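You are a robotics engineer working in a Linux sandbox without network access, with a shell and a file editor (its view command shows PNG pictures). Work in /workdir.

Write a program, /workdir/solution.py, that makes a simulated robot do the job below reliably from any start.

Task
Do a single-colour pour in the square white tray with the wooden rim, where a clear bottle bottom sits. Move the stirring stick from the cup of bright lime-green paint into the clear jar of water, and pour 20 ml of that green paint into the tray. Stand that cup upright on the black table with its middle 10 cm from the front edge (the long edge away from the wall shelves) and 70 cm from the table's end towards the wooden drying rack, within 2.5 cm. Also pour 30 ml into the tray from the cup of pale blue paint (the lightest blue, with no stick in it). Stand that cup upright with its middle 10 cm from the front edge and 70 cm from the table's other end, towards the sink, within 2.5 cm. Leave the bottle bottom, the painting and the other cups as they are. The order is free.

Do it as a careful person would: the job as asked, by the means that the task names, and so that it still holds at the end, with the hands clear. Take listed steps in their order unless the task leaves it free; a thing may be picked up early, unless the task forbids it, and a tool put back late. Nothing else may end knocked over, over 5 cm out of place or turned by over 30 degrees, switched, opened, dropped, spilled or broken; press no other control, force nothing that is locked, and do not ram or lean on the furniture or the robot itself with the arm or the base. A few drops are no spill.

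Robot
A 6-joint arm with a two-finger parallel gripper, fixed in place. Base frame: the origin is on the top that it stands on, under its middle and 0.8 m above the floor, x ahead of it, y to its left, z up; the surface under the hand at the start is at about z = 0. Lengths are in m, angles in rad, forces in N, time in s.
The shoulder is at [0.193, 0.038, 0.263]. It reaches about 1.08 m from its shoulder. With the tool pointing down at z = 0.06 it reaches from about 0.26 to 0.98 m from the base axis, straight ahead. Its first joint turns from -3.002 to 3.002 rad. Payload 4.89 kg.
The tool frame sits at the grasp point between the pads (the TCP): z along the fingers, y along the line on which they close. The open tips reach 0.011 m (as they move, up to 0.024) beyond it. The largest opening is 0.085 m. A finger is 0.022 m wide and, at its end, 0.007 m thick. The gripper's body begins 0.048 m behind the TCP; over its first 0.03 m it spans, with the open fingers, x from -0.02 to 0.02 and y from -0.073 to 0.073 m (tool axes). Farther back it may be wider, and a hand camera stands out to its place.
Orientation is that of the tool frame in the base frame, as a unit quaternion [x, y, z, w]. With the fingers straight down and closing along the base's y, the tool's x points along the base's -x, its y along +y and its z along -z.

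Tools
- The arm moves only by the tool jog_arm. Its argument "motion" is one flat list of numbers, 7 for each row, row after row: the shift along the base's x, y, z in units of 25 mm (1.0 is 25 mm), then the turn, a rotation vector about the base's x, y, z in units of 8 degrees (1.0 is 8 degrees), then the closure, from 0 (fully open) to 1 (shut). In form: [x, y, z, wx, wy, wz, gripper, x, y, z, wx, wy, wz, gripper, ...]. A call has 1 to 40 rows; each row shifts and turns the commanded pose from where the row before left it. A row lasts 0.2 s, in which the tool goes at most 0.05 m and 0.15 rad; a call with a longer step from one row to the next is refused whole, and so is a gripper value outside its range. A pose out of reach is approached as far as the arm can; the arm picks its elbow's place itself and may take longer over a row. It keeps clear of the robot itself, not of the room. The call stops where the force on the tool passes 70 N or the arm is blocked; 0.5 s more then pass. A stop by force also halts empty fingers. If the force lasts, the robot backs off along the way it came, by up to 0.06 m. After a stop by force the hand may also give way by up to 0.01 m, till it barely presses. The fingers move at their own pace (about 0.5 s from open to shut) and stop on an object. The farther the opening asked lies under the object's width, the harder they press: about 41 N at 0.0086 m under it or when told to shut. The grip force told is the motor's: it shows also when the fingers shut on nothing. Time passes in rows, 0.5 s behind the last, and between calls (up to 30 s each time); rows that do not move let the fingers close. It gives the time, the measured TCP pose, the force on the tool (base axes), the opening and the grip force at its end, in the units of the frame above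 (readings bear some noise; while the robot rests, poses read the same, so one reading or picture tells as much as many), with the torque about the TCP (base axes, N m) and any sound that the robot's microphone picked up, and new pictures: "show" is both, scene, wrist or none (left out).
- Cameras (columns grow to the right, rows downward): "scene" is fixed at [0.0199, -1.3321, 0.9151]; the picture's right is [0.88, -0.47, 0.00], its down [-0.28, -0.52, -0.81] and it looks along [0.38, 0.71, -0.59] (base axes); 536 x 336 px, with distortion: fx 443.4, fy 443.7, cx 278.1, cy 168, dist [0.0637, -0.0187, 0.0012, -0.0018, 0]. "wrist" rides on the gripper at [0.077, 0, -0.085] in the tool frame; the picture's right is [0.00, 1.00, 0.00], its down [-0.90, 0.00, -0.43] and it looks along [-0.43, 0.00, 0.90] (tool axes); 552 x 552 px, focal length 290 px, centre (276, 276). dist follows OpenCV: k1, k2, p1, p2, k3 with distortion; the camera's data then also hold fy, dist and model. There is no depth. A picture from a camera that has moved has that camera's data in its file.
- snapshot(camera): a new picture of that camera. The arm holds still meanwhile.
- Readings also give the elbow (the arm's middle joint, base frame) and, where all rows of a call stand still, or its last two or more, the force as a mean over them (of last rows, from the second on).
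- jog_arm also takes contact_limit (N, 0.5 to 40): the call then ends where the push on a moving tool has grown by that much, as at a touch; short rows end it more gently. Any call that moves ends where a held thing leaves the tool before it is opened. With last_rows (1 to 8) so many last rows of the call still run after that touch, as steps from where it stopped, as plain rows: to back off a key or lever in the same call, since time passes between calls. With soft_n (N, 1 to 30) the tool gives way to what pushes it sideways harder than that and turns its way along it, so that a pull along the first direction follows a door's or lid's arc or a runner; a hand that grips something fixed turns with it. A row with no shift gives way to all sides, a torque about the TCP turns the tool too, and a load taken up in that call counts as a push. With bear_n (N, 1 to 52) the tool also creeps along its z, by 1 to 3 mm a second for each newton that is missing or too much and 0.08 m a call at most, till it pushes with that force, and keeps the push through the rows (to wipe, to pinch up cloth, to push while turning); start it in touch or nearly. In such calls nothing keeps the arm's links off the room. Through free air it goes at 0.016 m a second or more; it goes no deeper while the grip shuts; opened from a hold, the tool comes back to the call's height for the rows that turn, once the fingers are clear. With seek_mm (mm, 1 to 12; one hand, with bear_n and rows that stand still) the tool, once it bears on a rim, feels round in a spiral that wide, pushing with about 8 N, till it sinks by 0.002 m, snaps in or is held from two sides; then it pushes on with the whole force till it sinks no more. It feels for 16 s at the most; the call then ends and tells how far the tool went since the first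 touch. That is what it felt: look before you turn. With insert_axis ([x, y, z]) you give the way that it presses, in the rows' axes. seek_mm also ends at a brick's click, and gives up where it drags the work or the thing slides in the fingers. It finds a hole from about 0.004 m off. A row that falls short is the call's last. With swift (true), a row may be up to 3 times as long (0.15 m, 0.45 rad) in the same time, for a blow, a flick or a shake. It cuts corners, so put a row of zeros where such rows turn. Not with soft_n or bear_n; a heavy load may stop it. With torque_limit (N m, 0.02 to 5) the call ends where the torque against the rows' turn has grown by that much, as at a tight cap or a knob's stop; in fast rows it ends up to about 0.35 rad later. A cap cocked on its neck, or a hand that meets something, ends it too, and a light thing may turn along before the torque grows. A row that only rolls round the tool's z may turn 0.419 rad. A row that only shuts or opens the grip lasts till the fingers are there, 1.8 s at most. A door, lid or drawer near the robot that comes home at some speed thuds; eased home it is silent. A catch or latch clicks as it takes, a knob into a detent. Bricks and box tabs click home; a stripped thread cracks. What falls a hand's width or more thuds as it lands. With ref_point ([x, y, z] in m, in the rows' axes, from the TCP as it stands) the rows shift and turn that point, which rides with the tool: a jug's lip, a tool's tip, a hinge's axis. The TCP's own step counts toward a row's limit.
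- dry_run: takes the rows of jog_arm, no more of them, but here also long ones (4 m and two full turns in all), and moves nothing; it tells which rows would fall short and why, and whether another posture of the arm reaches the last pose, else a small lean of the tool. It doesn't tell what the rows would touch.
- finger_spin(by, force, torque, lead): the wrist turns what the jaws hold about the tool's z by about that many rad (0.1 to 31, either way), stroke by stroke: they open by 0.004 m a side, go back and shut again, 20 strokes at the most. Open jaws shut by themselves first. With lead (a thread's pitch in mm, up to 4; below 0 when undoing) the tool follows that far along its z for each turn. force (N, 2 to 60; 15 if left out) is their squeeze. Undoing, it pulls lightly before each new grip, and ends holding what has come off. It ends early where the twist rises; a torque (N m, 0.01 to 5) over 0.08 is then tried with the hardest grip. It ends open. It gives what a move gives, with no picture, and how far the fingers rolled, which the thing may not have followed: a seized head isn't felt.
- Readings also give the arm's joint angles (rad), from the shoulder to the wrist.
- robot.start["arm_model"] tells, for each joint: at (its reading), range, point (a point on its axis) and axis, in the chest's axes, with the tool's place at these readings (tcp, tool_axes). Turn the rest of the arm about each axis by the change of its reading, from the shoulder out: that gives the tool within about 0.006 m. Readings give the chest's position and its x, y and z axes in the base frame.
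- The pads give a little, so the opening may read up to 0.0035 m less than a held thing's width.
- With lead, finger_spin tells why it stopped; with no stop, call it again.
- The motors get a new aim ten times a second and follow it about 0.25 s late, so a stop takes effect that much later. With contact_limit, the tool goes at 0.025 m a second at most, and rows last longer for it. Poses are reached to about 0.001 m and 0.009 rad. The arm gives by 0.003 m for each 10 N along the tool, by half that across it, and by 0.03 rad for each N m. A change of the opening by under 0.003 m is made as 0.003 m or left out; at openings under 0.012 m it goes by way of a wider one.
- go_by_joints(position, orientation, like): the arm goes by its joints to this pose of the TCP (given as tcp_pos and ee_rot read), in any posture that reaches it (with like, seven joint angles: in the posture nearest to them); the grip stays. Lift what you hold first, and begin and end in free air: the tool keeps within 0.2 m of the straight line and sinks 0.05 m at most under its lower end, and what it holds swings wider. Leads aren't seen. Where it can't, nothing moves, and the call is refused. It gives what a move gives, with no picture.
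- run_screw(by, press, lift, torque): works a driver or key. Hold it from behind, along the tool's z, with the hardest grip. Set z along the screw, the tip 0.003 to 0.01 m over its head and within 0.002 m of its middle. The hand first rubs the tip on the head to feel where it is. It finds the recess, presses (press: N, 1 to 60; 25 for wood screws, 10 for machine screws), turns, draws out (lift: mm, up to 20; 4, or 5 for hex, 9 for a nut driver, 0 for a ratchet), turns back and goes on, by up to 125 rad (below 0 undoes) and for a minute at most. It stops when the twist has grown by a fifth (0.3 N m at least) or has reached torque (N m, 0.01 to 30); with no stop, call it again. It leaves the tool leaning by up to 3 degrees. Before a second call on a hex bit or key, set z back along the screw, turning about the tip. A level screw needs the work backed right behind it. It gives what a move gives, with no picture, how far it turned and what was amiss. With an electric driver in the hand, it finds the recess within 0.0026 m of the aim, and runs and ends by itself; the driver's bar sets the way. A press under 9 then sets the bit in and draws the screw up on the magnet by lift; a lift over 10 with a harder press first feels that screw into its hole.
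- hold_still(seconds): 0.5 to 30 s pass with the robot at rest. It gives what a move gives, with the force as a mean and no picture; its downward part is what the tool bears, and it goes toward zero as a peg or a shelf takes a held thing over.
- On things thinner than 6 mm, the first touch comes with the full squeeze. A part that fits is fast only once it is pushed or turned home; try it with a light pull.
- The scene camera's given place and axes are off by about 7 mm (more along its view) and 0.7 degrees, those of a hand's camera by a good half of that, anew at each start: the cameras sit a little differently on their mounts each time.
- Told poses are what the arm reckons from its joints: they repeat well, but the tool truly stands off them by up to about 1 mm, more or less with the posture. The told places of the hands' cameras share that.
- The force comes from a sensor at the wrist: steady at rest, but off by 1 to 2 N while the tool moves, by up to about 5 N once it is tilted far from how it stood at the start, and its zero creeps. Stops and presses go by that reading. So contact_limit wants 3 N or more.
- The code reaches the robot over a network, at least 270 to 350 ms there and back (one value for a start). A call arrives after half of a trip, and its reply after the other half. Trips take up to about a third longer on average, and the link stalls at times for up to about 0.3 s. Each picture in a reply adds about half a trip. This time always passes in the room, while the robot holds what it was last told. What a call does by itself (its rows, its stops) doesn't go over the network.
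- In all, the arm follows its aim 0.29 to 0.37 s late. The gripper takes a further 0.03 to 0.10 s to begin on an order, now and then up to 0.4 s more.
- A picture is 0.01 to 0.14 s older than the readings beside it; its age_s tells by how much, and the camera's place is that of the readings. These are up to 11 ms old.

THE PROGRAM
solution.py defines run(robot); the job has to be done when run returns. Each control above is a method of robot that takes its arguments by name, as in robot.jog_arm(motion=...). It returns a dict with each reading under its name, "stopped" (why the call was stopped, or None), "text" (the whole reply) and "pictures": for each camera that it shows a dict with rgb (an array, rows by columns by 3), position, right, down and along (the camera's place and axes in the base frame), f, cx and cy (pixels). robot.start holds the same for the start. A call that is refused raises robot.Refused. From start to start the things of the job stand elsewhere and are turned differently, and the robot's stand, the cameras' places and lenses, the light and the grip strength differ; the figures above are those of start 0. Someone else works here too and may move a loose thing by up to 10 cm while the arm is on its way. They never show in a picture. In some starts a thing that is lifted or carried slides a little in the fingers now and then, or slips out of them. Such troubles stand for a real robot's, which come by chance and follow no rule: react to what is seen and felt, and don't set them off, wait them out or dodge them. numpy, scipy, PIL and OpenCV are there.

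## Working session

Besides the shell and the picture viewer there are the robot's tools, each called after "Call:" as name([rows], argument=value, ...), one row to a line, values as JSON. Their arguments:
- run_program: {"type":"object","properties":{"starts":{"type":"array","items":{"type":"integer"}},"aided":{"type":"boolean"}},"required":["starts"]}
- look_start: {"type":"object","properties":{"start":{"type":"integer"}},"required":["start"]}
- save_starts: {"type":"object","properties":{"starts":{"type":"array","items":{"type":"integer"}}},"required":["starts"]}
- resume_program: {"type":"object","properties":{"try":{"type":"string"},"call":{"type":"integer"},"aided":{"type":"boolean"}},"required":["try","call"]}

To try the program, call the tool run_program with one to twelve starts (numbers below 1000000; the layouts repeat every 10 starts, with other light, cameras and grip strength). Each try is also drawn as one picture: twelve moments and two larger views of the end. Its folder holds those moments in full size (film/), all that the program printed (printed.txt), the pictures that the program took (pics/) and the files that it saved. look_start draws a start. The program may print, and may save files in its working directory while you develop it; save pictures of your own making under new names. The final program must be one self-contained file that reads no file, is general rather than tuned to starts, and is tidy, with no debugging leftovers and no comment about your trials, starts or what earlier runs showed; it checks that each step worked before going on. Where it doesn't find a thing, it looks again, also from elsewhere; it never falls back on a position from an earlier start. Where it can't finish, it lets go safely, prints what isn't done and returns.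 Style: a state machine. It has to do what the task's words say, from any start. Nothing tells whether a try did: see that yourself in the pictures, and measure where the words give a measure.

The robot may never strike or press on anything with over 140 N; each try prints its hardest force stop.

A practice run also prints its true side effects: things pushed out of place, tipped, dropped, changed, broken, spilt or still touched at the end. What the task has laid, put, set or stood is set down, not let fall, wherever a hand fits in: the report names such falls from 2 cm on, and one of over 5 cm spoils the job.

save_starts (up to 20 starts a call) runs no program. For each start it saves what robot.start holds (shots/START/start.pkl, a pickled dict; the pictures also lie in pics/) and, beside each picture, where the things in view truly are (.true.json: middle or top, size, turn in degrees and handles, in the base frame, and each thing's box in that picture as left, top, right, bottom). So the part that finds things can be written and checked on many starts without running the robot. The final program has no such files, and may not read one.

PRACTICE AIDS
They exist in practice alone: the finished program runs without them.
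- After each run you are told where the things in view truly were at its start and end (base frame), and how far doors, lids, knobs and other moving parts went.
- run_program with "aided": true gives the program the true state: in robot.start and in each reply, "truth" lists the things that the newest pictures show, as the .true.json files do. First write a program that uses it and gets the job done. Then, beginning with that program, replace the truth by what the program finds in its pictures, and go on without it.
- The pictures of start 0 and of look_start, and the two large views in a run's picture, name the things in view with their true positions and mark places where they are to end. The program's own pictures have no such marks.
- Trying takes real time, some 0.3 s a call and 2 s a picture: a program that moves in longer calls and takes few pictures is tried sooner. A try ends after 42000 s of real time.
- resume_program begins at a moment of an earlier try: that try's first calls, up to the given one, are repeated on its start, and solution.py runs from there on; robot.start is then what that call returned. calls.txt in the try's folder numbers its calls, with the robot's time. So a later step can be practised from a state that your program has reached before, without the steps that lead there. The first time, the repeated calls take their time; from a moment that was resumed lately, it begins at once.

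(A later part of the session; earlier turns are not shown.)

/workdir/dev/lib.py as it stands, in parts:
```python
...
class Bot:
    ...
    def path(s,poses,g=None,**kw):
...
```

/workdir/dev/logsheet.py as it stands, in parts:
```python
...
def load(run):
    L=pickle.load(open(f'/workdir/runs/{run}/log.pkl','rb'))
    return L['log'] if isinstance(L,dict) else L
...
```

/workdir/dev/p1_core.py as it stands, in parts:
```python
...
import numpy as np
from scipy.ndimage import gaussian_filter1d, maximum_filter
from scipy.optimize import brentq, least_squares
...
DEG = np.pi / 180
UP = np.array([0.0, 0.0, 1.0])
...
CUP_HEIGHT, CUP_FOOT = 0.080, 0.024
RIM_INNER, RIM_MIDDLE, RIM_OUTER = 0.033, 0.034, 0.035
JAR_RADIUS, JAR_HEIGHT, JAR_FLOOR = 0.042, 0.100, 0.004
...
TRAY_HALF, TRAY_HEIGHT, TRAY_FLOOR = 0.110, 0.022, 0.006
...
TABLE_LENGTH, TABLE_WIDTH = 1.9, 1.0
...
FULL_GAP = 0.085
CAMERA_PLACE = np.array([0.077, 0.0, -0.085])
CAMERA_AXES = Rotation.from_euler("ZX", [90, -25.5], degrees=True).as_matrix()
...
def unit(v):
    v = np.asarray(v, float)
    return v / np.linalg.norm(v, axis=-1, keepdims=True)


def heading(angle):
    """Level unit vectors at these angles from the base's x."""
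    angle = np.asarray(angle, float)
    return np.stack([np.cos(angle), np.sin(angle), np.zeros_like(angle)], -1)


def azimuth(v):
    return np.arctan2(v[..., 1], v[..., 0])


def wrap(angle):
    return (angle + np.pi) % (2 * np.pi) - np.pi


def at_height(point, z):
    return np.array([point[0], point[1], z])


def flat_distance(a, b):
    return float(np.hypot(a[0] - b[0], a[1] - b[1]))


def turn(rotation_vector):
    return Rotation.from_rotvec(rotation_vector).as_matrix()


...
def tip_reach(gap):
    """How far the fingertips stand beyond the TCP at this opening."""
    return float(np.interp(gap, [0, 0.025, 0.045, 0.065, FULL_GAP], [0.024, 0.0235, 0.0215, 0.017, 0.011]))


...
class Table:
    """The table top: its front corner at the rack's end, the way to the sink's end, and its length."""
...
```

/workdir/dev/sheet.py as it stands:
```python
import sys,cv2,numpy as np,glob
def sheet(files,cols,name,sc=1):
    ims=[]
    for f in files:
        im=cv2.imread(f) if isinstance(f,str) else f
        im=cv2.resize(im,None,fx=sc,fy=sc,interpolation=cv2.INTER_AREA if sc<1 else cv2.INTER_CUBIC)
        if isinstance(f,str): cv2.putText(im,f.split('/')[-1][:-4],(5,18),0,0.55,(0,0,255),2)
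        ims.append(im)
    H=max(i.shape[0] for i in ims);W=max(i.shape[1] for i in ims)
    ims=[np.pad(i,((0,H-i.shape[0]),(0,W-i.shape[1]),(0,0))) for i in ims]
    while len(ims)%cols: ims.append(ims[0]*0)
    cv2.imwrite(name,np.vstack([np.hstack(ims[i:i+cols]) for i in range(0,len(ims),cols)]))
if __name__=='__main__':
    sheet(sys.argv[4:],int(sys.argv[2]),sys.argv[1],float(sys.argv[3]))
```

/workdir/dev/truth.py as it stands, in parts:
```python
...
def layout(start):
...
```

View /workdir/pics/a.png

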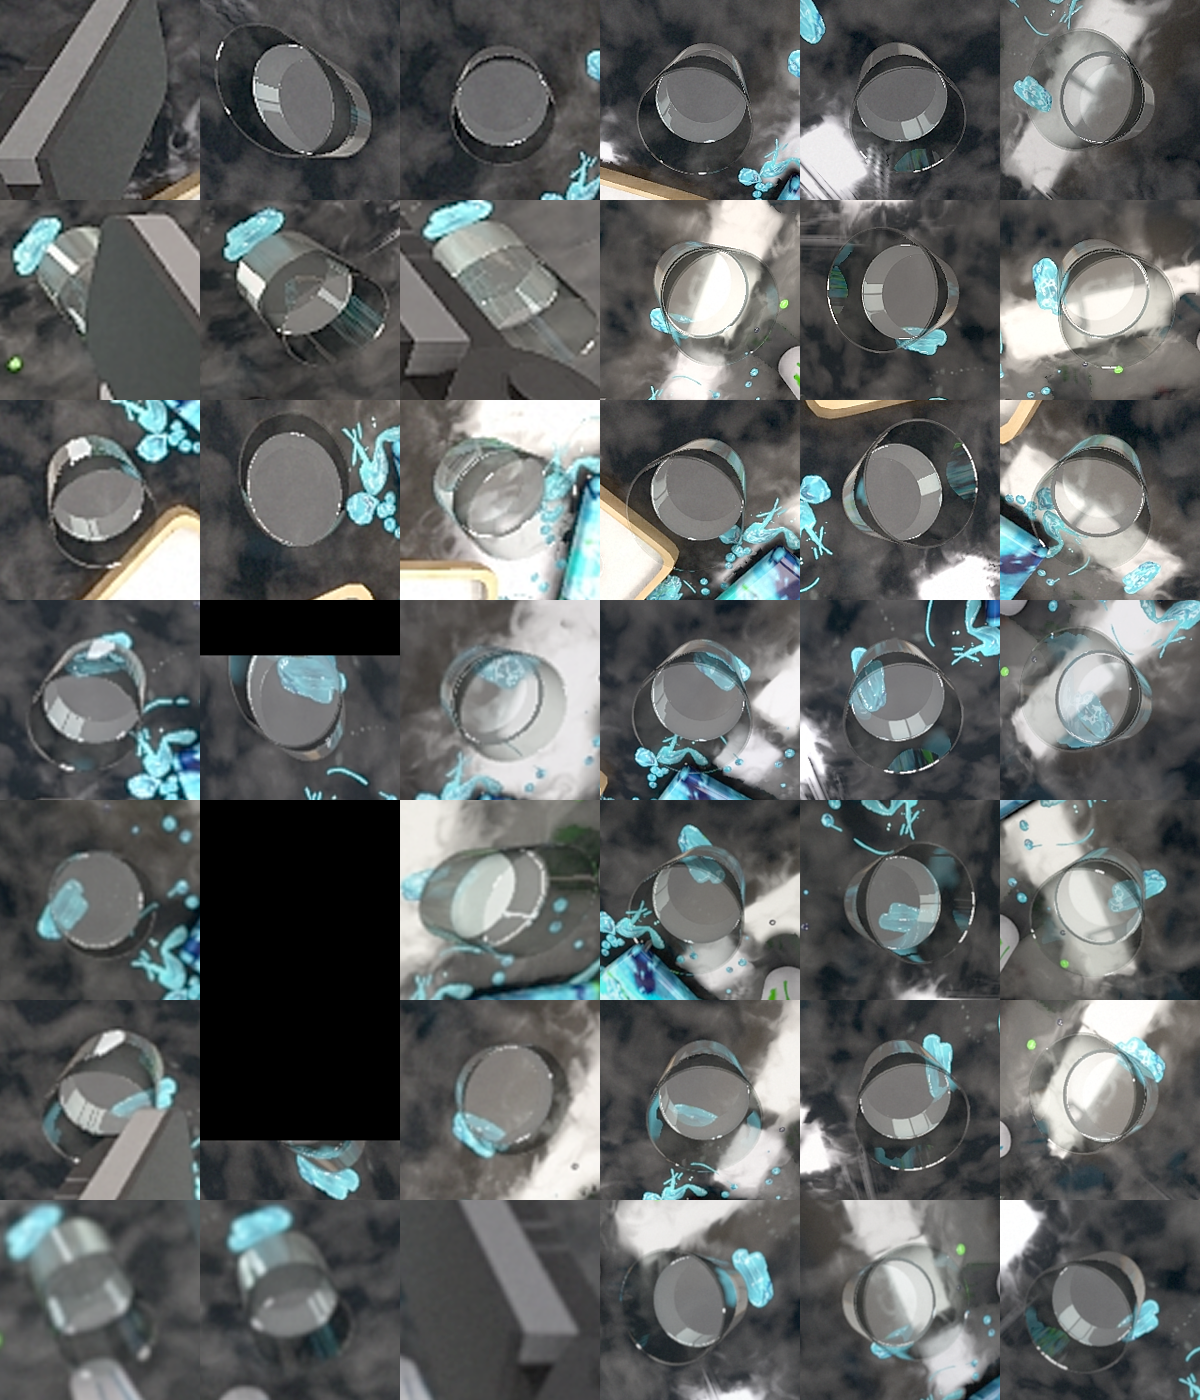

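```bash
cd /workdir; cat > dev/p2_vision.py <<'E'
from p1_core import *  # dev


# ---------------------------------------------------------------- pictures

class Lens:
    """The hand camera's error on its mount: a shift and a turn in its own axes."""

    def __init__(self):
        self.error = np.zeros(6)


class View:
    """A picture of the hand camera, with the fingers masked out."""

    def __init__(self, picture, lens, gap=FULL_GAP):
        self.rgb = picture["rgb"].astype(np.float32)
        self.lens, self.focal = lens, picture["f"]
        self.centre = np.array([picture["cx"], picture["cy"]]) - 0.5
        self.told_place = np.array(picture["position"], float)
        self.told_axes = Rotation.from_matrix(
            np.column_stack([picture["right"], picture["down"], picture["along"]])).as_matrix()
        self.brightness = np.log(self.rgb.mean(2) + 25)
        self.open = self._unhidden(gap)

    def _unhidden(self, gap):
        mask = np.ones(self.rgb.shape[:2], np.uint8)
        tip, half = tip_reach(gap), gap / 2
        boxes = [[(x, y, z) for x in (-0.02, 0.02) for y in (-0.05, 0.05) for z in (-0.047, -0.06)]]
        for side in (-1, 1):
            for rings in (((tip, 0.011, 0, 0.007), (tip - 0.037, 0.011, 0, 0.012)),
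                          ((tip - 0.033, 0.016, 0, 0.022), (-0.06, 0.02, -0.01, 0.06))):
                boxes.append([(x, side * (half + y), z) for z, width, *ys in rings
                              for x in (-width, width) for y in ys])
        for box in boxes:
            local = (np.array(box) - CAMERA_PLACE) @ CAMERA_AXES
            corners = self.centre + self.focal * local[:, :2] / local[:, 2:]
            cv2.fillConvexPoly(mask, cv2.convexHull(corners.astype(np.int32)), 0)
        return cv2.erode(mask, np.ones((21, 21), np.uint8)).astype(np.float32)

    @property
    def place(self):
        return self.told_place + self.told_axes @ self.lens.error[:3]

    @property
    def axes(self):
        return self.told_axes @ turn(self.lens.error[3:])

    def pixels(self, points):
        local = (points - self.place) @ self.axes
        return self.centre + self.focal * local[..., :2] / np.maximum(local[..., 2:], 1e-3)

    def rays(self, pixels):
        flat = (pixels - self.centre) / self.focal
        return np.concatenate([flat, np.ones_like(flat[..., :1])], -1) @ self.axes.T

    def on_level(self, pixels, z):
        """Where these pixels' rays meet the level plane at height z."""
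        rays = self.rays(pixels)
        return self.place + rays * (z - self.place[2]) / np.minimum(rays[..., 2:], -1e-3)

    def pixel_size(self, point):
        return np.linalg.norm(point - self.place) / self.focal

    def sample(self, image, points):
        """An image of this view's size, read at a 2D array of points in the room."""
        pixels = np.clip(self.pixels(points), -1e4, 1e4).astype(np.float32)
        return cv2.remap(image, pixels[..., 0], pixels[..., 1], cv2.INTER_LINEAR)

    def shows(self, point, radius):
        return self.sample(self.open, point + radius * circle(24)[None]).mean() > 0.85


def circle(count):
    return heading(np.arange(count) * 2 * np.pi / count)


def hue_and_saturation(rgb):
    hsv = cv2.cvtColor(np.asarray(rgb, np.float32).reshape(1, -1, 3), cv2.COLOR_RGB2HSV)
    return hsv[0, :, 0].reshape(rgb.shape[:-1]), hsv[0, :, 1].reshape(rgb.shape[:-1])


def soft_band(x, low, high, edge):
    """1 between low and high, falling to 0 over the edge's width outside."""
    return np.clip(np.minimum(x - low, high - x) / edge + 1, 0, 1)


def woodness(rgb):
    hue, saturation = hue_and_saturation(rgb)
    return (soft_band(hue, 24, 52, 10) * soft_band(saturation, 0.22, 0.62, 0.08)
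            * soft_band(rgb.max(-1), 90, 256, 30)).astype(np.float32)


class Grid:
    """A square of level cells round a place, to which pictures are rectified."""

    def __init__(self, middle, half, cell):
        steps = np.arange(-half, half + cell / 2, cell)
        x, y = np.meshgrid(middle[0] + steps, middle[1] + steps)
        self.points, self.cell = np.stack([x, y, np.zeros_like(x)], -1), cell

    def rectify(self, view, image, z):
        return view.sample(image, self.points + UP * z)

    def offsets(self, reach):
        steps = np.arange(-int(reach / self.cell), int(reach / self.cell) + 1) * self.cell
        return np.meshgrid(steps, steps)

    def peaks(self, score, least, apart):
        """Local maxima as (score, point), the best first."""
        tops = (score >= maximum_filter(score, int(2 * apart / self.cell) + 1)) & (score > least)
        found = []
        for i in np.argsort(-score[tops]):
            point = self.points[tops][i]
            if all(flat_distance(point, other) > apart for _, other in found):
                found.append((float(score[tops][i]), point))
        return found


def ring_evidence(view, grid, z, radius):
    """For each cell: how well the picture's edges follow a level circle round it, and how much shows."""
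    image = cv2.GaussianBlur(grid.rectify(view, view.brightness, z), (0, 0), 0.6)
    shown = cv2.erode(grid.rectify(view, view.open, z), np.ones((5, 5), np.uint8))
    gx, gy = cv2.Sobel(image, cv2.CV_32F, 1, 0) / 8, cv2.Sobel(image, cv2.CV_32F, 0, 1) / 8
    norm = shown / (gx * gx + gy * gy + 0.03 ** 2)
    x, y = grid.offsets(radius + 4 * grid.cell)
    ring = np.exp(-0.5 * ((np.hypot(x, y) - radius) / (0.7 * grid.cell)) ** 2)
    ring, angle = ring / ring.sum(), np.arctan2(y, x)
    score = (cv2.filter2D((gx * gx - gy * gy) * norm, -1, ring * np.cos(2 * angle))
             + cv2.filter2D(2 * gx * gy * norm, -1, ring * np.sin(2 * angle)))
    return score, cv2.filter2D(shown, -1, ring, borderType=cv2.BORDER_CONSTANT)


def pooled_evidence(views, grid, z, radius, slack):
    """Ring evidence averaged over the views that show each cell well; each may be off by the slack."""
    total, weight = 0, 0
    for view in views:
        score, shown = ring_evidence(view, grid, z, radius)
        offset = grid.points + UP * z - view.place
        distance = np.linalg.norm(offset, axis=-1)
        trust = (shown > 0.8) * soft_band(-offset[..., 2] / distance, 0.7, 1, 0.25) * (0.5 / distance) ** 2
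        total = total + trust * maximum_filter(score, 2 * round(slack / grid.cell) + 1)
        weight = weight + trust
    return total / (weight + 0.15)


# ---------------------------------------------------------------- cups

@dataclass
class Cup:
    place: np.ndarray
    hue: float
    saturation: float


def rim_pixels(view, place):
    """Pixels on the bright line of the rim of a cup that stands near this place."""
    centre, spokes = at_height(place, CUP_HEIGHT), circle(48)
    width = max(0.001, 0.8 * view.pixel_size(centre))
    radii = RIM_MIDDLE + width * np.linspace(-8, 8, 65)
    points = centre + radii[:, None, None] * spokes
    white = gaussian_filter1d(view.sample(view.rgb.min(2), points), 2.5, axis=0)
    ridge = white[8:-8] - np.maximum(white[:-16], white[16:])
    best = ridge[8:-8].argmax(0) + 8
    columns = np.arange(len(spokes))
    good = (ridge[best, columns] > 15) & (view.sample(view.open, points).min(0) > 0.5)
    return view.pixels(points[best + 8, columns][good])


def rim_misfit(view, pixels, place):
    """How far, in pixels, these rim pixels lie off the rim of a cup at this place."""
    points = view.on_level(pixels, CUP_HEIGHT)
    return (np.hypot(*(points[:, :2] - place[:2]).T) - RIM_MIDDLE) / view.pixel_size(at_height(place, CUP_HEIGHT))


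def fit_rim(view, place):
    """A cup's place as one view has it, with the rim's pixels; None if no rim shows there."""
    centre = at_height(place, CUP_HEIGHT)
    if not view.shows(centre, RIM_OUTER):
        return None
    cell = max(0.001, 0.7 * view.pixel_size(centre))
    grid = Grid(place, 0.055, cell)
    score = ring_evidence(view, grid, CUP_HEIGHT, RIM_MIDDLE)[0]
    score[np.linalg.norm(grid.points - at_height(place, 0), axis=-1) > 0.012] = -1
    place = grid.points.reshape(-1, 3)[score.argmax()]
    for _ in range(2):
        pixels = rim_pixels(view, place)
        if len(pixels) < 16:
            return None
        fit = least_squares(lambda xy: rim_misfit(view, pixels, xy), place[:2], loss="cauchy", f_scale=0.4)
        place = at_height(fit.x, 0)
    pixels = pixels[np.abs(fit.fun) < max(1.0, 0.001 / view.pixel_size(centre))]
    return (place, pixels) if len(pixels) >= 18 else None


def inside_colour(view, place):
    """The colour inside a cup, and that of its white rim."""
    centre, spokes = at_height(place, CUP_HEIGHT), circle(36)
    inside = view.sample(view.rgb, centre + np.linspace(0.012, 0.028, 6)[:, None, None] * spokes)
    return np.median(inside.reshape(-1, 3), axis=0)


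def find_cups(views, middle, half):
    """The upright cups that these views show round a place."""
    grid = Grid(middle, half, 0.002)
    cups = []
    for _, place in grid.peaks(pooled_evidence(views, grid, CUP_HEIGHT, RIM_MIDDLE, 0.004), 0.4, 0.055):
        fits = [(view, fit[0]) for view in views if (fit := fit_rim(view, place))]
        if fits:
            weights = [view.pixel_size(spot) ** -3 for view, spot in fits]
            colour = np.average([inside_colour(view, spot) for view, spot in fits], axis=0, weights=weights)
            hue, saturation = hue_and_saturation(colour)
            cups.append(Cup(np.average([spot for _, spot in fits], axis=0, weights=weights),
                            float(hue), float(saturation)))
    return cups


def calibrate(lens, views, places):
    """Finds the camera's error on its mount, so that all views agree on where the cups stand."""
    sightings = [(i, view, fit[1]) for i, place in enumerate(places) for view in views
                 if (fit := fit_rim(view, place))]

    def misfit(x):
        lens.error = x[:6] / 1000
        spots = x[6:].reshape(-1, 2) / 1000
        rims = [rim_misfit(view, pixels, spots[i]) for i, view, pixels in sightings]
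        return np.concatenate([*rims, x[:3] / 3, x[3:6] / 6, (spots - np.array(places)[:, :2]).ravel()])

    guess = np.concatenate([lens.error, np.array(places)[:, :2].ravel()]) * 1000
    lens.error = least_squares(misfit, guess, loss="soft_l1", f_scale=0.7).x[:6] / 1000
E
cat > dev/t_cups.py <<'E'
import sys,glob,pickle,time;sys.path.insert(0,'/workdir/dev')
from p2_vision import *
import truth
np.set_printoptions(precision=1,suppress=True,linewidth=200)
def data():
    for f in sorted(glob.glob('/workdir/runs/00[89]_start*/log.pkl')):
        d=pickle.load(open(f,'rb')); s=int(f.split('start')[1].split('/')[0]); d['L']=truth.layout(s); d['s']=s
        d['lens']=Lens(); d['V']=[View(e['pic'],d['lens']) for e in d['log']]; d['tags']=[e['tag'] for e in d['log']]
        yield d
names='green pale blue aqua teal white turq navy'.split()
if __name__=='__main__':
  err={}
  for d in data():
    L,V,lens=d['L'],d['V'],d['lens']; t=time.time()
    cups=find_cups(V[:3],np.array([0.6,-0.25]),0.7)
    calibrate(lens,V[:5],[c.place for c in cups]); e1=lens.error*1000
    cups=find_cups(V[:3],np.array([0.6,-0.25]),0.7)
    out=[]
    for c in cups:
        n=min(names,key=lambda k:flat_distance(L[k],c.place)); e=flat_distance(L[n],c.place)
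        out.append(f"{n}:{e*1000:.1f},h{c.hue:.0f},s{c.saturation:.2f}" if e<0.02 else f"?({(c.place-L['c'])@L['u']:.2f},{(c.place-L['c'])@L['v']:.2f},s{c.saturation:.2f})")
    t=time.time()-t
    calibrate(lens,V,[c.place for c in cups]); err[d['s']]=lens.error
    print(d['s'],f'{t:.1f}s',e1,lens.error*1000,'\n   ',' '.join(sorted(out,reverse=True)))
    print('    close',[(fit_rim(v,L[t])[0]-L[t])[:2]*1000 for v,t in zip(V,d['tags']) if t in names and fit_rim(v,L[t])])
  pickle.dump(err,open('/workdir/dev/lens.pkl','wb'))
  v=V[0]; cv2.imwrite('/workdir/pics/a.png',(v.rgb[:,:,::-1]*(0.4+0.6*v.open[...,None])+(1-v.open[...,None])*[0,0,70]).astype(np.uint8)[250:])
E
python3 dev/t_cups.py | sed 's/array//g'
```

```text
0 2.9s [-0.1  0.5 -4.3 -1.9 -4.4 -1.7] [-0.1  0.9 -4.3 -0.9 -4.2 -1.6] 
    white:2.0,h37,s0.06 turq:1.5,h192,s0.94 teal:2.5,h184,s0.77 pale:1.1,h201,s0.41 navy:2.3,h242,s0.60 green:1.5,h104,s0.91 blue:1.3,h195,s0.62 aqua:2.1,h170,s0.70 ?(0.02,0.31,s0.02)
    close [([ 0.6, -1. ]), ([ 0.7, -1.1]), ([ 0.3, -0.9]), ([ 0.2, -0.9]), ([ 0. , -0.7]), ([ 0.2, -1.1])]
9 2.6s [-2.3  5.  -1.4  2.1 -1.6  6.8] [-3.8  5.5 -0.6  2.7  0.2  7.1] 
    white:1.2,h33,s0.10 teal:1.5,h182,s0.78 pale:1.2,h198,s0.38 green:0.2,h104,s0.94 blue:0.7,h202,s0.69 aqua:1.6,h167,s0.76 ?(0.21,0.30,s0.07) ?(0.12,0.33,s0.07) ?(0.02,0.31,s0.08)
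    close [([-0.2, -0.8]), ([-0.2, -1. ]), ([-0.3, -0.7]), ([0.1, 0.4]), ([0.4, 0.6]), ([0.1, 0.4])]
11 2.8s [-1.9  0.9  7.6  0.9 -4.3  3.6] [-0.9  0.8  7.7  0.6 -5.6  3.2] 
    white:0.3,h27,s0.12 turq:0.3,h190,s0.97 teal:1.0,h182,s0.76 pale:0.1,h200,s0.38 navy:0.3,h247,s0.48 green:0.8,h103,s0.93 blue:0.4,h194,s0.60 aqua:0.8,h169,s0.70 ?(0.02,0.31,s0.08)
    close [([ 1. , -0.1]), ([0.6, 0.4]), ([0.4, 0.4]), ([0.3, 0.1]), ([0.1, 0.3]), ([ 0.2, -0.1])]
19 2.7s [ 2.4  0.4 -9.5 -1.7  5.3 -2.5] [ 4.1 -1.4 -9.3 -3.9  2.9 -2.7] 
    turq:1.9,h193,s0.85 teal:0.8,h185,s0.77 pale:0.8,h201,s0.44 green:1.5,h106,s0.89 blue:0.4,h204,s0.70 aqua:0.4,h170,s0.79 ?(0.24,0.42,s0.01) ?(0.21,0.30,s0.01) ?(0.12,0.33,s0.01)
    close [([-0.9, -0.3]), ([-1.2,  0.3]), ([-1.1, -0.5]), ([-0.4,  0.4]), ([-0.2,  0.5]), ([-0.3,  0.2])]
2 2.3s [-3.7  2.4  2.3  1.7  5.7 14.3] [-0.   2.4  3.7 -3.9  4.2  5.6] 
    white:1.9,h32,s0.10 turq:4.6,h187,s0.86 teal:1.9,h181,s0.74 pale:2.0,h199,s0.38 navy:4.1,h248,s0.48 green:2.9,h104,s0.85 blue:2.9,h195,s0.57 ?(0.12,0.33,s0.07) ?(0.02,0.31,s0.07)
    close [([ 0.6, -0.4]), ([ 0.7, -0.3]), ([0.3, 0.1]), ([ 0.3, -0.3]), ([ 0.3, -0. ]), ([ 0.2, -0.5])]
3 2.7s [0.3 1.  1.1 1.1 5.  0.5] [0.3 1.6 1.4 1.5 4.8 0.3] 
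    white:1.7,h33,s0.05 turq:0.2,h192,s0.96 teal:1.2,h185,s0.75 pale:0.9,h202,s0.42 navy:0.4,h242,s0.48 green:0.6,h104,s0.92 blue:0.5,h194,s0.60 aqua:1.1,h172,s0.69 ?(0.12,0.33,s0.02) ?(0.02,0.31,s0.02)
    close [([0.2, 0.2]), ([0.7, 0.5]), ([0.2, 0.9]), ([-0. , -0.3]), ([-0.2,  0.2]), ([-0.2, -0.2])]
4 2.9s [ 0.3 -0.4 -2.2  7.1 -1.6 -3.8] [ 2.5 -0.5 -2.6  7.2 -5.  -4.7] 
    white:1.4,h40,s0.07 turq:1.0,h191,s0.96 teal:1.5,h183,s0.77 pale:0.6,h199,s0.39 navy:2.2,h241,s0.48 green:1.2,h104,s0.94 blue:0.2,h196,s0.61 aqua:0.5,h169,s0.72 ?(0.12,0.33,s0.03) ?(0.02,0.31,s0.03)
    close [([ 0.6, -0.3]), ([ 0.8, -0.3]), ([ 0.4, -0.2]), ([-0.4, -0.4]), ([ 0.5, -0.4]), ([-0.3, -1.2])]
5 2.4s [-0.8  0.2 -4.3 -0.9  1.4  2.5] [ 1.6 -1.  -3.6 -1.7 -0.8  2.7] 
    white:2.5,h43,s0.09 turq:3.1,h191,s0.80 teal:1.8,h181,s0.75 pale:2.5,h197,s0.41 blue:2.4,h192,s0.58 aqua:3.0,h167,s0.72 ?(0.12,0.33,s0.05) ?(0.02,0.31,s0.05) ?(-0.30,-0.17,s0.06)
    close [([-0.2, -1.4]), ([-1.4, -0.2]), ([-2. ,  0.8]), ([-2.5,  0.2]), ([-2. ,  0.9]), ([-2.3, -0. ])]
6 2.9s [-1.6 -3.1  1.  -6.3 -2.6 -1.9] [-0.1 -2.6  1.3 -6.5 -4.4 -2.7] 
    white:2.1,h74,s0.05 turq:0.6,h191,s0.95 teal:0.8,h182,s0.75 pale:1.1,h198,s0.42 navy:0.8,h239,s0.50 green:0.4,h105,s0.91 blue:0.7,h194,s0.61 aqua:1.1,h170,s0.67 ?(0.12,0.33,s0.02) ?(0.02,0.31,s0.02)
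    close [([0.5, 0.1]), ([0.3, 0.2]), ([0.3, 0.9]), ([0.3, 0.2]), ([0.4, 0.4]), ([ 0.2, -0.1])]
7 3.0s [-2.6  0.5 -5.7 -9.4 -5.8 -3.1] [-1.8  1.3 -5.7 -8.1 -6.9 -3.4] 
    white:0.8,h36,s0.10 turq:1.1,h190,s0.89 teal:2.4,h182,s0.73 pale:0.2,h199,s0.38 navy:1.4,h242,s0.56 green:0.9,h103,s0.92 blue:1.0,h190,s0.54 aqua:1.3,h168,s0.67 ?(0.24,0.42,s0.06) ?(0.21,0.30,s0.06) ?(0.12,0.33,s0.06) ?(0.02,0.31,s0.06)
    close [([ 0.4, -0. ]), ([0.7, 0. ]), ([0.2, 0.5]), ([0.5, 0.2]), ([0.4, 0.5]), ([ 0.1, -0.4])]
8 3.0s [-4.4 -1.3 -2.3 -5.7 -5.3 -3.7] [-3.  -1.9 -1.7 -7.6 -6.8 -4.6] 
    turq:1.9,h191,s0.93 teal:1.8,h183,s0.76 pale:3.0,h200,s0.41 navy:1.3,h247,s0.40 green:1.9,h105,s0.89 blue:2.5,h196,s0.59 aqua:2.9,h169,s0.69 ?(0.23,0.42,s0.02) ?(0.21,0.30,s0.02) ?(0.12,0.33,s0.02) ?(0.02,0.31,s0.02)
    close [([-0.1,  0.8]), ([-0.7,  0.6]), ([-0.7,  1.6]), ([-0.8,  0.5]), ([-1. ,  0.5]), ([-0.8, -0. ])]
```

View /workdir/pics/a.png

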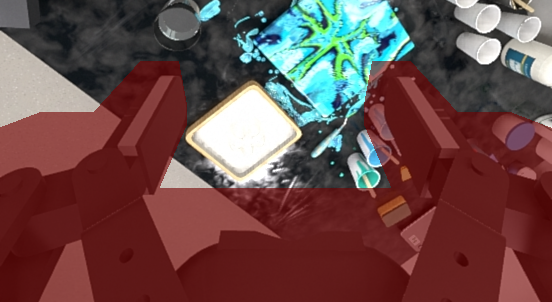

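```bash
cd /workdir
cat > /tmp/a.py <<'E'
import sys;sys.path.insert(0,'/workdir/dev')
from t_cups import *
from sheet import sheet
err=pickle.load(open('dev/lens.pkl','rb')); ims=[]
for d in data():
    d['lens'].error=err[d['s']]; L=d['L']; V=[v for v,t in zip(d['V'],d['tags']) if t=='jar']
    g=Grid(L['jar'],0.06,0.001); c=g.points.shape[0]//2
    res=[]
    for zs in (np.arange(0.02,0.07,0.002),np.arange(0.09,0.11,0.002)):
        best=max(((np.mean([ring_evidence(v,g,z,r)[0][c-2:c+3,c-2:c+3] for v in V],0).max(),z,r) for z in zs for r in np.arange(0.036,0.045,0.001)))
        res.append(np.array(best)*[100,1000,1000])
    print(d['s'],res)
    if d['s'] in (5,19):
        for v in d['V'][:3]:
            g=Grid(L['green'] if d['s']==5 else L['white'],0.08,0.002); ims.append(g.rectify(v,v.rgb,0.08)[:,:,::-1].astype(np.uint8)); s,sh=ring_evidence(v,g,0.08,0.034); print('   ',s[37:44,37:44].max(),sh[40,40],fit_rim(v,g.points[40,40]) is not None)
sheet(ims,6,'pics/a.png',2.5)
E
python3 /tmp/a.py
```

```text
0 [array([79.7, 56. , 38. ]), array([ 60.2, 100. ,  41. ])]
9 [array([73.2, 56. , 38. ]), array([ 54.5, 102. ,  41. ])]
11 [array([81.6, 56. , 38. ]), array([ 59.5, 100. ,  41. ])]
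19 [array([74.9, 56. , 38. ]), array([53.1, 98. , 41. ])]
    0.36610746 0.43732414 False
    3.3223887e-06 -1.2688524e-16 False
    0.6666889 1.0 False
2 [array([77.5, 56. , 38. ]), array([ 56.1, 102. ,  41. ])]
3 [array([74.3, 56. , 38. ]), array([ 61.4, 100. ,  41. ])]
4 [array([76.8, 56. , 38. ]), array([ 58.1, 100. ,  41. ])]
5 [array([69.9, 58. , 38. ]), array([ 53.5, 102. ,  41. ])]
    0.7312241 1.0 False
    0.0 0.0 False
    1.1812452e-17 1.0518336e-17 False
6 [array([72.1, 56. , 38. ]), array([ 58.1, 102. ,  41. ])]
7 [array([73.2, 56. , 38. ]), array([60.6, 98. , 41. ])]
8 [array([74.8, 56. , 38. ]), array([59.3, 98. , 41. ])]
```

View /workdir/pics/a.png

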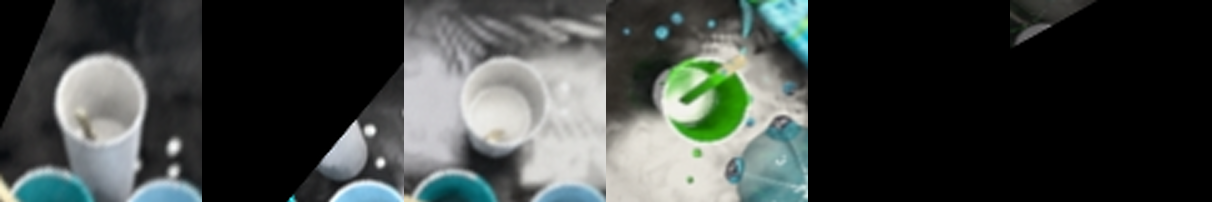

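```bash
cd /workdir; python3 - <<'E'
s=open('dev/p2_vision.py').read()
a=s.index('def fit_rim'); b=s.index('def calibrate')
s=s[:a]+'''def fit_rim(view, place):
    """A cup's place as one view has it, with the rim's pixels; None if no rim shows there."""
    centre = at_height(place, CUP_HEIGHT)
    if not view.shows(centre, RIM_OUTER):
        return None
    grid = Grid(place, 0.055, max(0.001, 0.7 * view.pixel_size(centre)))
    score = ring_evidence(view, grid, CUP_HEIGHT, RIM_MIDDLE)[0]
    score[np.linalg.norm(grid.points - at_height(place, 0), axis=-1) > 0.012] = -1
    place = rough = grid.points.reshape(-1, 3)[score.argmax()]
    for _ in range(2):
        pixels = rim_pixels(view, place)
        if len(pixels) < 16:
            break
        fit = least_squares(lambda xy: rim_misfit(view, pixels, xy), place[:2], loss="cauchy", f_scale=0.4)
        place = at_height(fit.x, 0)
        pixels = pixels[np.abs(fit.fun) < max(1.0, 0.001 / view.pixel_size(centre))]
    if len(pixels) >= 18:
        return place, pixels
    return (rough, np.empty((0, 2))) if score.max() > 0.55 else None


def inside_colour(view, place):
    """The colour inside a cup, leaving out what glare has bleached."""
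    radii = np.linspace(0.012, 0.028, 6)[:, None, None]
    inside = view.sample(view.rgb, at_height(place, CUP_HEIGHT) + radii * circle(36)).reshape(-1, 3)
    saturation = hue_and_saturation(inside)[1]
    return np.median(inside[saturation >= 0.6 * np.percentile(saturation, 80)], axis=0)


def find_cups(views, middle, half):
    """The upright cups that these views show round a place."""
    grid = Grid(middle, half, 0.002)
    cups = []
    for _, place in grid.peaks(pooled_evidence(views, grid, CUP_HEIGHT, RIM_MIDDLE, 0.004), 0.4, 0.055):
        fits = [(view, fit[0]) for view in views if (fit := fit_rim(view, place))]
        if fits:
            weights = [view.pixel_size(spot) ** -3 for view, spot in fits]
            colour = np.average([inside_colour(view, spot) for view, spot in fits], axis=0, weights=weights)
            hue, saturation = hue_and_saturation(colour)
            cups.append(Cup(np.average([spot for _, spot in fits], axis=0, weights=weights),
                            float(hue), float(saturation)))
    return cups


'''+s[b:]
s=s.replace("for z in (-0.047, -0.06)]]","for z in (-0.052, -0.06)]]")
s+='''

# ---------------------------------------------------------------- the tray, the jar and the table

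@dataclass
class Tray:
    place: np.ndarray
    yaw: float

    def corners(self, reach):
        return [self.place + reach * heading(self.yaw + (45 + 90 * i) * DEG) for i in range(4)]


def find_tray(views, middle, half):
    """The square wooden rim with a light floor inside it, or None."""
    grid = Grid(middle, half, 0.003)
    wood, light, shown = 0, 0, 0.02
    for view in views:
        trust = grid.rectify(view, view.open, TRAY_HEIGHT)
        wood = wood + trust * grid.rectify(view, woodness(view.rgb), TRAY_HEIGHT)
        light = light + trust * grid.rectify(view, soft_band(view.rgb.max(2), 130, 256, 50), TRAY_HEIGHT)
        shown = shown + trust
    wood, light = (wood / shown).astype(np.float32), (light / shown).astype(np.float32)
    x, y = grid.offsets(1.6 * TRAY_HALF)
    best = (0.45, None)
    for yaw in np.arange(0, 90, 3) * DEG:
        out = np.maximum(np.abs(x * np.cos(yaw) + y * np.sin(yaw)), np.abs(y * np.cos(yaw) - x * np.sin(yaw)))
        rim, floor = soft_band(out, TRAY_HALF - 0.008, TRAY_HALF - 0.002, 0.003), 1.0 * (out < TRAY_HALF - 0.03)
        score = (cv2.filter2D(wood, -1, rim / rim.sum() - floor / floor.sum())
                 * cv2.filter2D(light, -1, floor / floor.sum()))
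        if score.max() > best[0]:
            best = (score.max(), Tray(grid.points.reshape(-1, 3)[score.argmax()], yaw))
    return best[1]


def find_jars(views, middle, half, cups, slack=0.002):
    """Places, the likeliest first, where the jar's rim and the edge of its water show together."""
    grid = Grid(middle, half, 0.002)
    water = np.max([pooled_evidence(views, grid, z, JAR_RADIUS - 0.004, slack)
                    for z in np.arange(0.044, 0.07, 0.006)], axis=0)
    score = 0.6 * water + 0.4 * pooled_evidence(views, grid, JAR_HEIGHT, JAR_RADIUS - 0.001, slack)
    for cup in cups:
        if cup.saturation > 0.25:
            score[np.linalg.norm(grid.points - cup.place, axis=-1) < 0.06] = 0
    return grid.peaks(score, 0.2, 0.05)


def cloth_edges(view):
    """Points where the black cloth meets something lighter: place, outward direction and blur in m."""
    smooth = cv2.GaussianBlur(view.brightness, (0, 0), 1.0)
    gx, gy = cv2.Sobel(smooth, cv2.CV_32F, 1, 0) / 8, cv2.Sobel(smooth, cv2.CV_32F, 0, 1) / 8
    slope = np.hypot(gx, gy)
    rows, columns = np.nonzero((slope > 0.04) & (view.open > 0))
    pixels = np.column_stack([columns, rows]).astype(np.float32)
    normal = unit(np.column_stack([gx[rows, columns], gy[rows, columns]])).astype(np.float32)

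    def beside(image, distance):
        spots = np.clip(pixels + distance * normal, 0, np.array(image.shape[::-1]) - 1.001)
        return map_coordinates(image, spots.T[::-1], order=1)

    before, here, after = (beside(slope, d) for d in (-1, 0, 1))
    dark, light = beside(smooth, -4), np.minimum(beside(smooth, 4), beside(smooth, 8))
    good = (here > before) & (here >= after) & (dark < np.log(110)) & (light - dark > 0.2)
    pixels = (pixels + normal * (0.5 * (before - after) / (before - 2 * here + after - 1e-9))[:, None])[good]
    normal = normal[good]
    points = view.on_level(pixels, 0)
    tangent = unit(view.on_level(pixels + normal[:, ::-1] * [1, -1], 0) - points)
    across = view.on_level(pixels + normal, 0) - points
    across -= tangent * np.sum(across * tangent, 1, keepdims=True)
    near = np.linalg.norm(points - view.place, axis=1) < 1.8
    return points[near], azimuth(across[near]), np.linalg.norm(across[near], axis=1)


class Outline:
    """The cloth's edges in some views, in which the table's four sides are sought."""

    BIN = 0.004

    def __init__(self, views):
        self.points, self.outward, self.blur = (np.concatenate(part) for part in zip(*map(cloth_edges, views)))

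    def _facing(self, angle):
        return np.abs(wrap(self.outward - angle)) < 9 * DEG

    def opposite_sides(self, angle, apart, inside, within=True):
        """The best pair of edges about this far apart round some points: votes and their two offsets."""
        bins = np.arange(-2.2, 2.2, self.BIN)
        offsets = self.points @ heading(angle)
        high, low = (gaussian_filter1d(np.histogram(offsets[self._facing(side) & within], bins)[0] * 1.0, 1)
                     for side in (angle, angle + np.pi))
        middles, held = bins[:-1] + self.BIN / 2, np.array(inside) @ heading(angle)
        low[(middles > held.min() - 0.05) | (middles + apart < held.max() + 0.05)] = -1e9
        span, play = round(apart / self.BIN), round(0.03 / self.BIN)
        votes = np.sqrt(np.maximum(low[:-span], 0)) + np.sqrt(maximum_filter(high, 2 * play + 1)[span:])
        i = np.where(low[:-span] < 0, -1, votes).argmax()
        j = i + span - play + high[i + span - play:i + span + play + 1].argmax()
        return (low[i], high[j]), (middles[i], middles[j])

    def fit_side(self, angle, offset, may_turn, within=True):
        """Refines one side, given by its outward angle and offset: these two and its number of points."""
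        for band in (0.012, 0.006):
            near = (self._facing(angle) & within
                    & (np.abs(self.points @ heading(angle) - offset) < band + self.blur))
            if near.sum() < 25:
                break
            fit = least_squares(
                lambda x: (self.points[near] @ heading(angle + may_turn * x[0]) - x[1]) / (self.blur[near] + 0.001),
                [0, offset], loss="cauchy", f_scale=0.5)
            angle, offset = angle + may_turn * fit.x[0], fit.x[1]
        return angle, offset, int(near.sum())

    def front_edge(self, tray, inside):
        """The long side on whose half the tray lies: its outward angle and its offset, or None."""
        def strength(angle):
            return np.sqrt(np.maximum(self.opposite_sides(angle, TABLE_WIDTH, inside)[0], 0)).sum()

        angle = max(np.arange(0, 180, 0.5) * DEG, key=strength)
        low, high = self.opposite_sides(angle, TABLE_WIDTH, inside)[1]
        if tray.place @ heading(angle) < (low + high) / 2:
            angle, high = angle + np.pi, -low
        angle, offset, count = self.fit_side(angle, high, may_turn=True)
        return (angle, offset) if count >= 150 else None

    def table(self, front, inside):
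        """The table behind this front edge, or None. Facing the wall, the rack is left and the sink right."""
        angle, offset = front
        depth = offset - self.points @ heading(angle)
        within = (depth > 0) & (depth < TABLE_WIDTH)
        to_sink = angle + np.pi / 2
        low, high = self.opposite_sides(to_sink, TABLE_LENGTH, inside, within)[1]
        _, rack_end, rack_count = self.fit_side(to_sink + np.pi, -low, False, within)
        _, sink_end, sink_count = self.fit_side(to_sink, high, False, within)
        if min(rack_count, sink_count) < 25:
            return None
        return Table(offset * heading(angle) - rack_end * heading(to_sink), heading(to_sink), rack_end + sink_end)
'''
open('dev/p2_vision.py','w').write(s)
s=open('dev/p1_core.py').read()
s=s.replace("gaussian_filter1d, maximum_filter","gaussian_filter1d, map_coordinates, maximum_filter")
open('dev/p1_core.py','w').write(s)
E
cat > dev/t_table.py <<'E'
import sys;sys.path.insert(0,'/workdir/dev')
from t_cups import *
for d in data():
    L,V,lens=d['L'],d['V'],d['lens']; t=time.time(); mid=np.array([0.6,-0.25])
    cups=find_cups(V[:3],mid,0.7)
    calibrate(lens,V[:3],[c.place for c in cups])
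    tray=find_tray(V[:3],mid,0.7); inside=[np.zeros(3),tray.place]
    f0=Outline(V[:3]).front_edge(tray,inside)
    calibrate(lens,V[:5],[c.place for c in cups]); cups=find_cups(V[:5],mid,0.7)
    O=Outline(V[:5]); f=O.front_edge(tray,inside); T=O.table(f,inside)
    print(d['s'],f'{time.time()-t:.1f}s tray',(tray.place-L['tray'])[:2]*1000,round(tray.yaw/DEG),'front',f0 and round(wrap(f0[0]-L['yaw']+np.pi/2)/DEG,2),round(wrap(f[0]-L['yaw']+np.pi/2)/DEG,2),end=' ')
    if T: print('len',round(T.length,4),'goal err',[(np.array([e@L['u'],e@L['v']])*1000).tolist().__repr__()[:0]+str(np.array([e@L['u'],e@L['v']])*1000) for e in (T.point(.7,.1)-L['gg'],T.point(T.length-.7,.1)-L['gb'])], [O.fit_side(a,o,False)[2] for a,o in ((f[0]-np.pi/2,-T.corner@T.along),(f[0]+np.pi/2,T.corner@T.along+T.length))])
    else: print('no table')
    J=find_jars(V[:5],mid,0.7,cups,0.004)[:3]
    print('     jar',[(round(s,2),round(flat_distance(p,L['jar'])*1000)) for s,p in J],'single',[[(round(s,2),round(flat_distance(p,L['jar'])*1000)) for s,p in find_jars([v],L['jar'],0.2,cups)[:2]] for v,t in zip(V,d['tags']) if t=='jar'])
E
python3 dev/t_table.py
```

```text
0 5.7s tray [-1.  1.] 45 front 0.06 0.02 len 1.904 goal err ['[ 0.7 -2.6]', '[ 4.7 -2.4]'] [200, 104]
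     jar [(0.67, 4), (0.45, 755), (0.42, 661)] single [[(0.63, 3), (0.29, 113)], [(0.63, 2), (0.27, 117)], [(0.56, 0), (0.3, 98)]]
9 5.4s tray [0.  1.4] 0 front -0.1 -0.11 len 1.9039 goal err ['[-4.  -2.6]', '[-0.  -3.6]'] [121, 243]
     jar [(0.46, 4), (0.46, 739), (0.44, 695)] single [[(0.55, 2), (0.33, 149)], [(0.58, 4), (0.24, 144)], [(0.5, 2), (0.29, 127)]]
11 6.2s tray [-1.  0.] 45 front 0.08 0.08 len 1.903 goal err ['[-1.2 -1.9]', '[ 1.8 -1.1]'] [249, 101]
     jar [(0.69, 5), (0.42, 632), (0.41, 717)] single [[(0.64, 3), (0.25, 108)], [(0.67, 0), (0.28, 96)], [(0.56, 3), (0.32, 81)]]
19 5.9s tray [ 0.  -1.6] 0 front 0.05 -0.01 len 1.8935 goal err ['[ 6.  -1.1]', '[-0.4 -1.2]'] [203, 229]
     jar [(0.56, 740), (0.47, 7), (0.46, 695)] single [[(0.63, 3), (0.29, 81)], [(0.54, 4), (0.28, 84)], [(0.63, 0), (0.4, 101)]]
2 4.8s tray [-7.  6.] 45 front -0.23 -0.21 len 1.8886 goal err ['[ 0.4 -0. ]', '[-11.   -1.8]'] [245, 167]
     jar [(0.68, 2), (0.44, 699), (0.42, 579)] single [[(0.6, 4), (0.28, 113)], [(0.67, 4), (0.25, 116)], [(0.56, 4), (0.26, 86)]]
3 6.0s tray [-1.  0.] 45 front 0.01 0.06 len 1.8979 goal err ['[-0.2 -1.7]', '[-2.3 -1.1]'] [235, 106]
     jar [(0.59, 4), (0.45, 706), (0.42, 628)] single [[(0.56, 4), (0.33, 139)], [(0.69, 3), (0.3, 102)], [(0.58, 2), (0.3, 84)]]
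4 5.9s tray [-1.  2.] 45 front 0.24 0.21 len 1.8956 goal err ['[ 2.6 -2.2]', '[-1.8 -0.4]'] [167, 91]
     jar [(0.42, 720), (0.41, 662), (0.41, 592)] single [[(0.37, 140), (0.32, 73)], [(0.29, 94), (0.24, 97)], [(0.28, 79), (0.24, 77)]]
5 5.1s tray [-1.  0.] 45 front 0.22 0.17 len 1.891 goal err ['[ 1.7 -4.5]', '[-7.3 -3. ]'] [237, 134]
     jar [(0.58, 5), (0.46, 688), (0.45, 623)] single [[(0.54, 2), (0.25, 73)], [(0.64, 6), (0.38, 110)], [(0.58, 3), (0.28, 75)]]
6 6.4s tray [-1.  0.] 45 front 0.02 0.15 len 1.8962 goal err ['[-0.7 -1.7]', '[-4.4 -0.5]'] [238, 98]
     jar [(0.58, 2), (0.47, 756), (0.46, 631)] single [[(0.62, 2), (0.37, 80)], [(0.61, 2), (0.33, 95)], [(0.59, 4), (0.3, 77)]]
7 6.0s tray [-1.  3.] 45 front -0.03 0.04 len 1.9012 goal err ['[ 0.9 -1.4]', '[ 2.1 -1. ]'] [237, 100]
     jar [(0.52, 3), (0.49, 753), (0.47, 702)] single [[(0.63, 2), (0.39, 76)], [(0.66, 3), (0.38, 100)], [(0.61, 0), (0.29, 79)]]
8 6.0s tray [-4.  3.] 45 front 0.01 0.07 len 1.8949 goal err ['[-2.1 -1.5]', '[-7.2 -0.9]'] [236, 105]
     jar [(0.58, 7), (0.47, 771), (0.45, 656)] single [[(0.62, 4), (0.39, 153)], [(0.63, 2), (0.37, 98)], [(0.61, 3), (0.28, 77)]]
```

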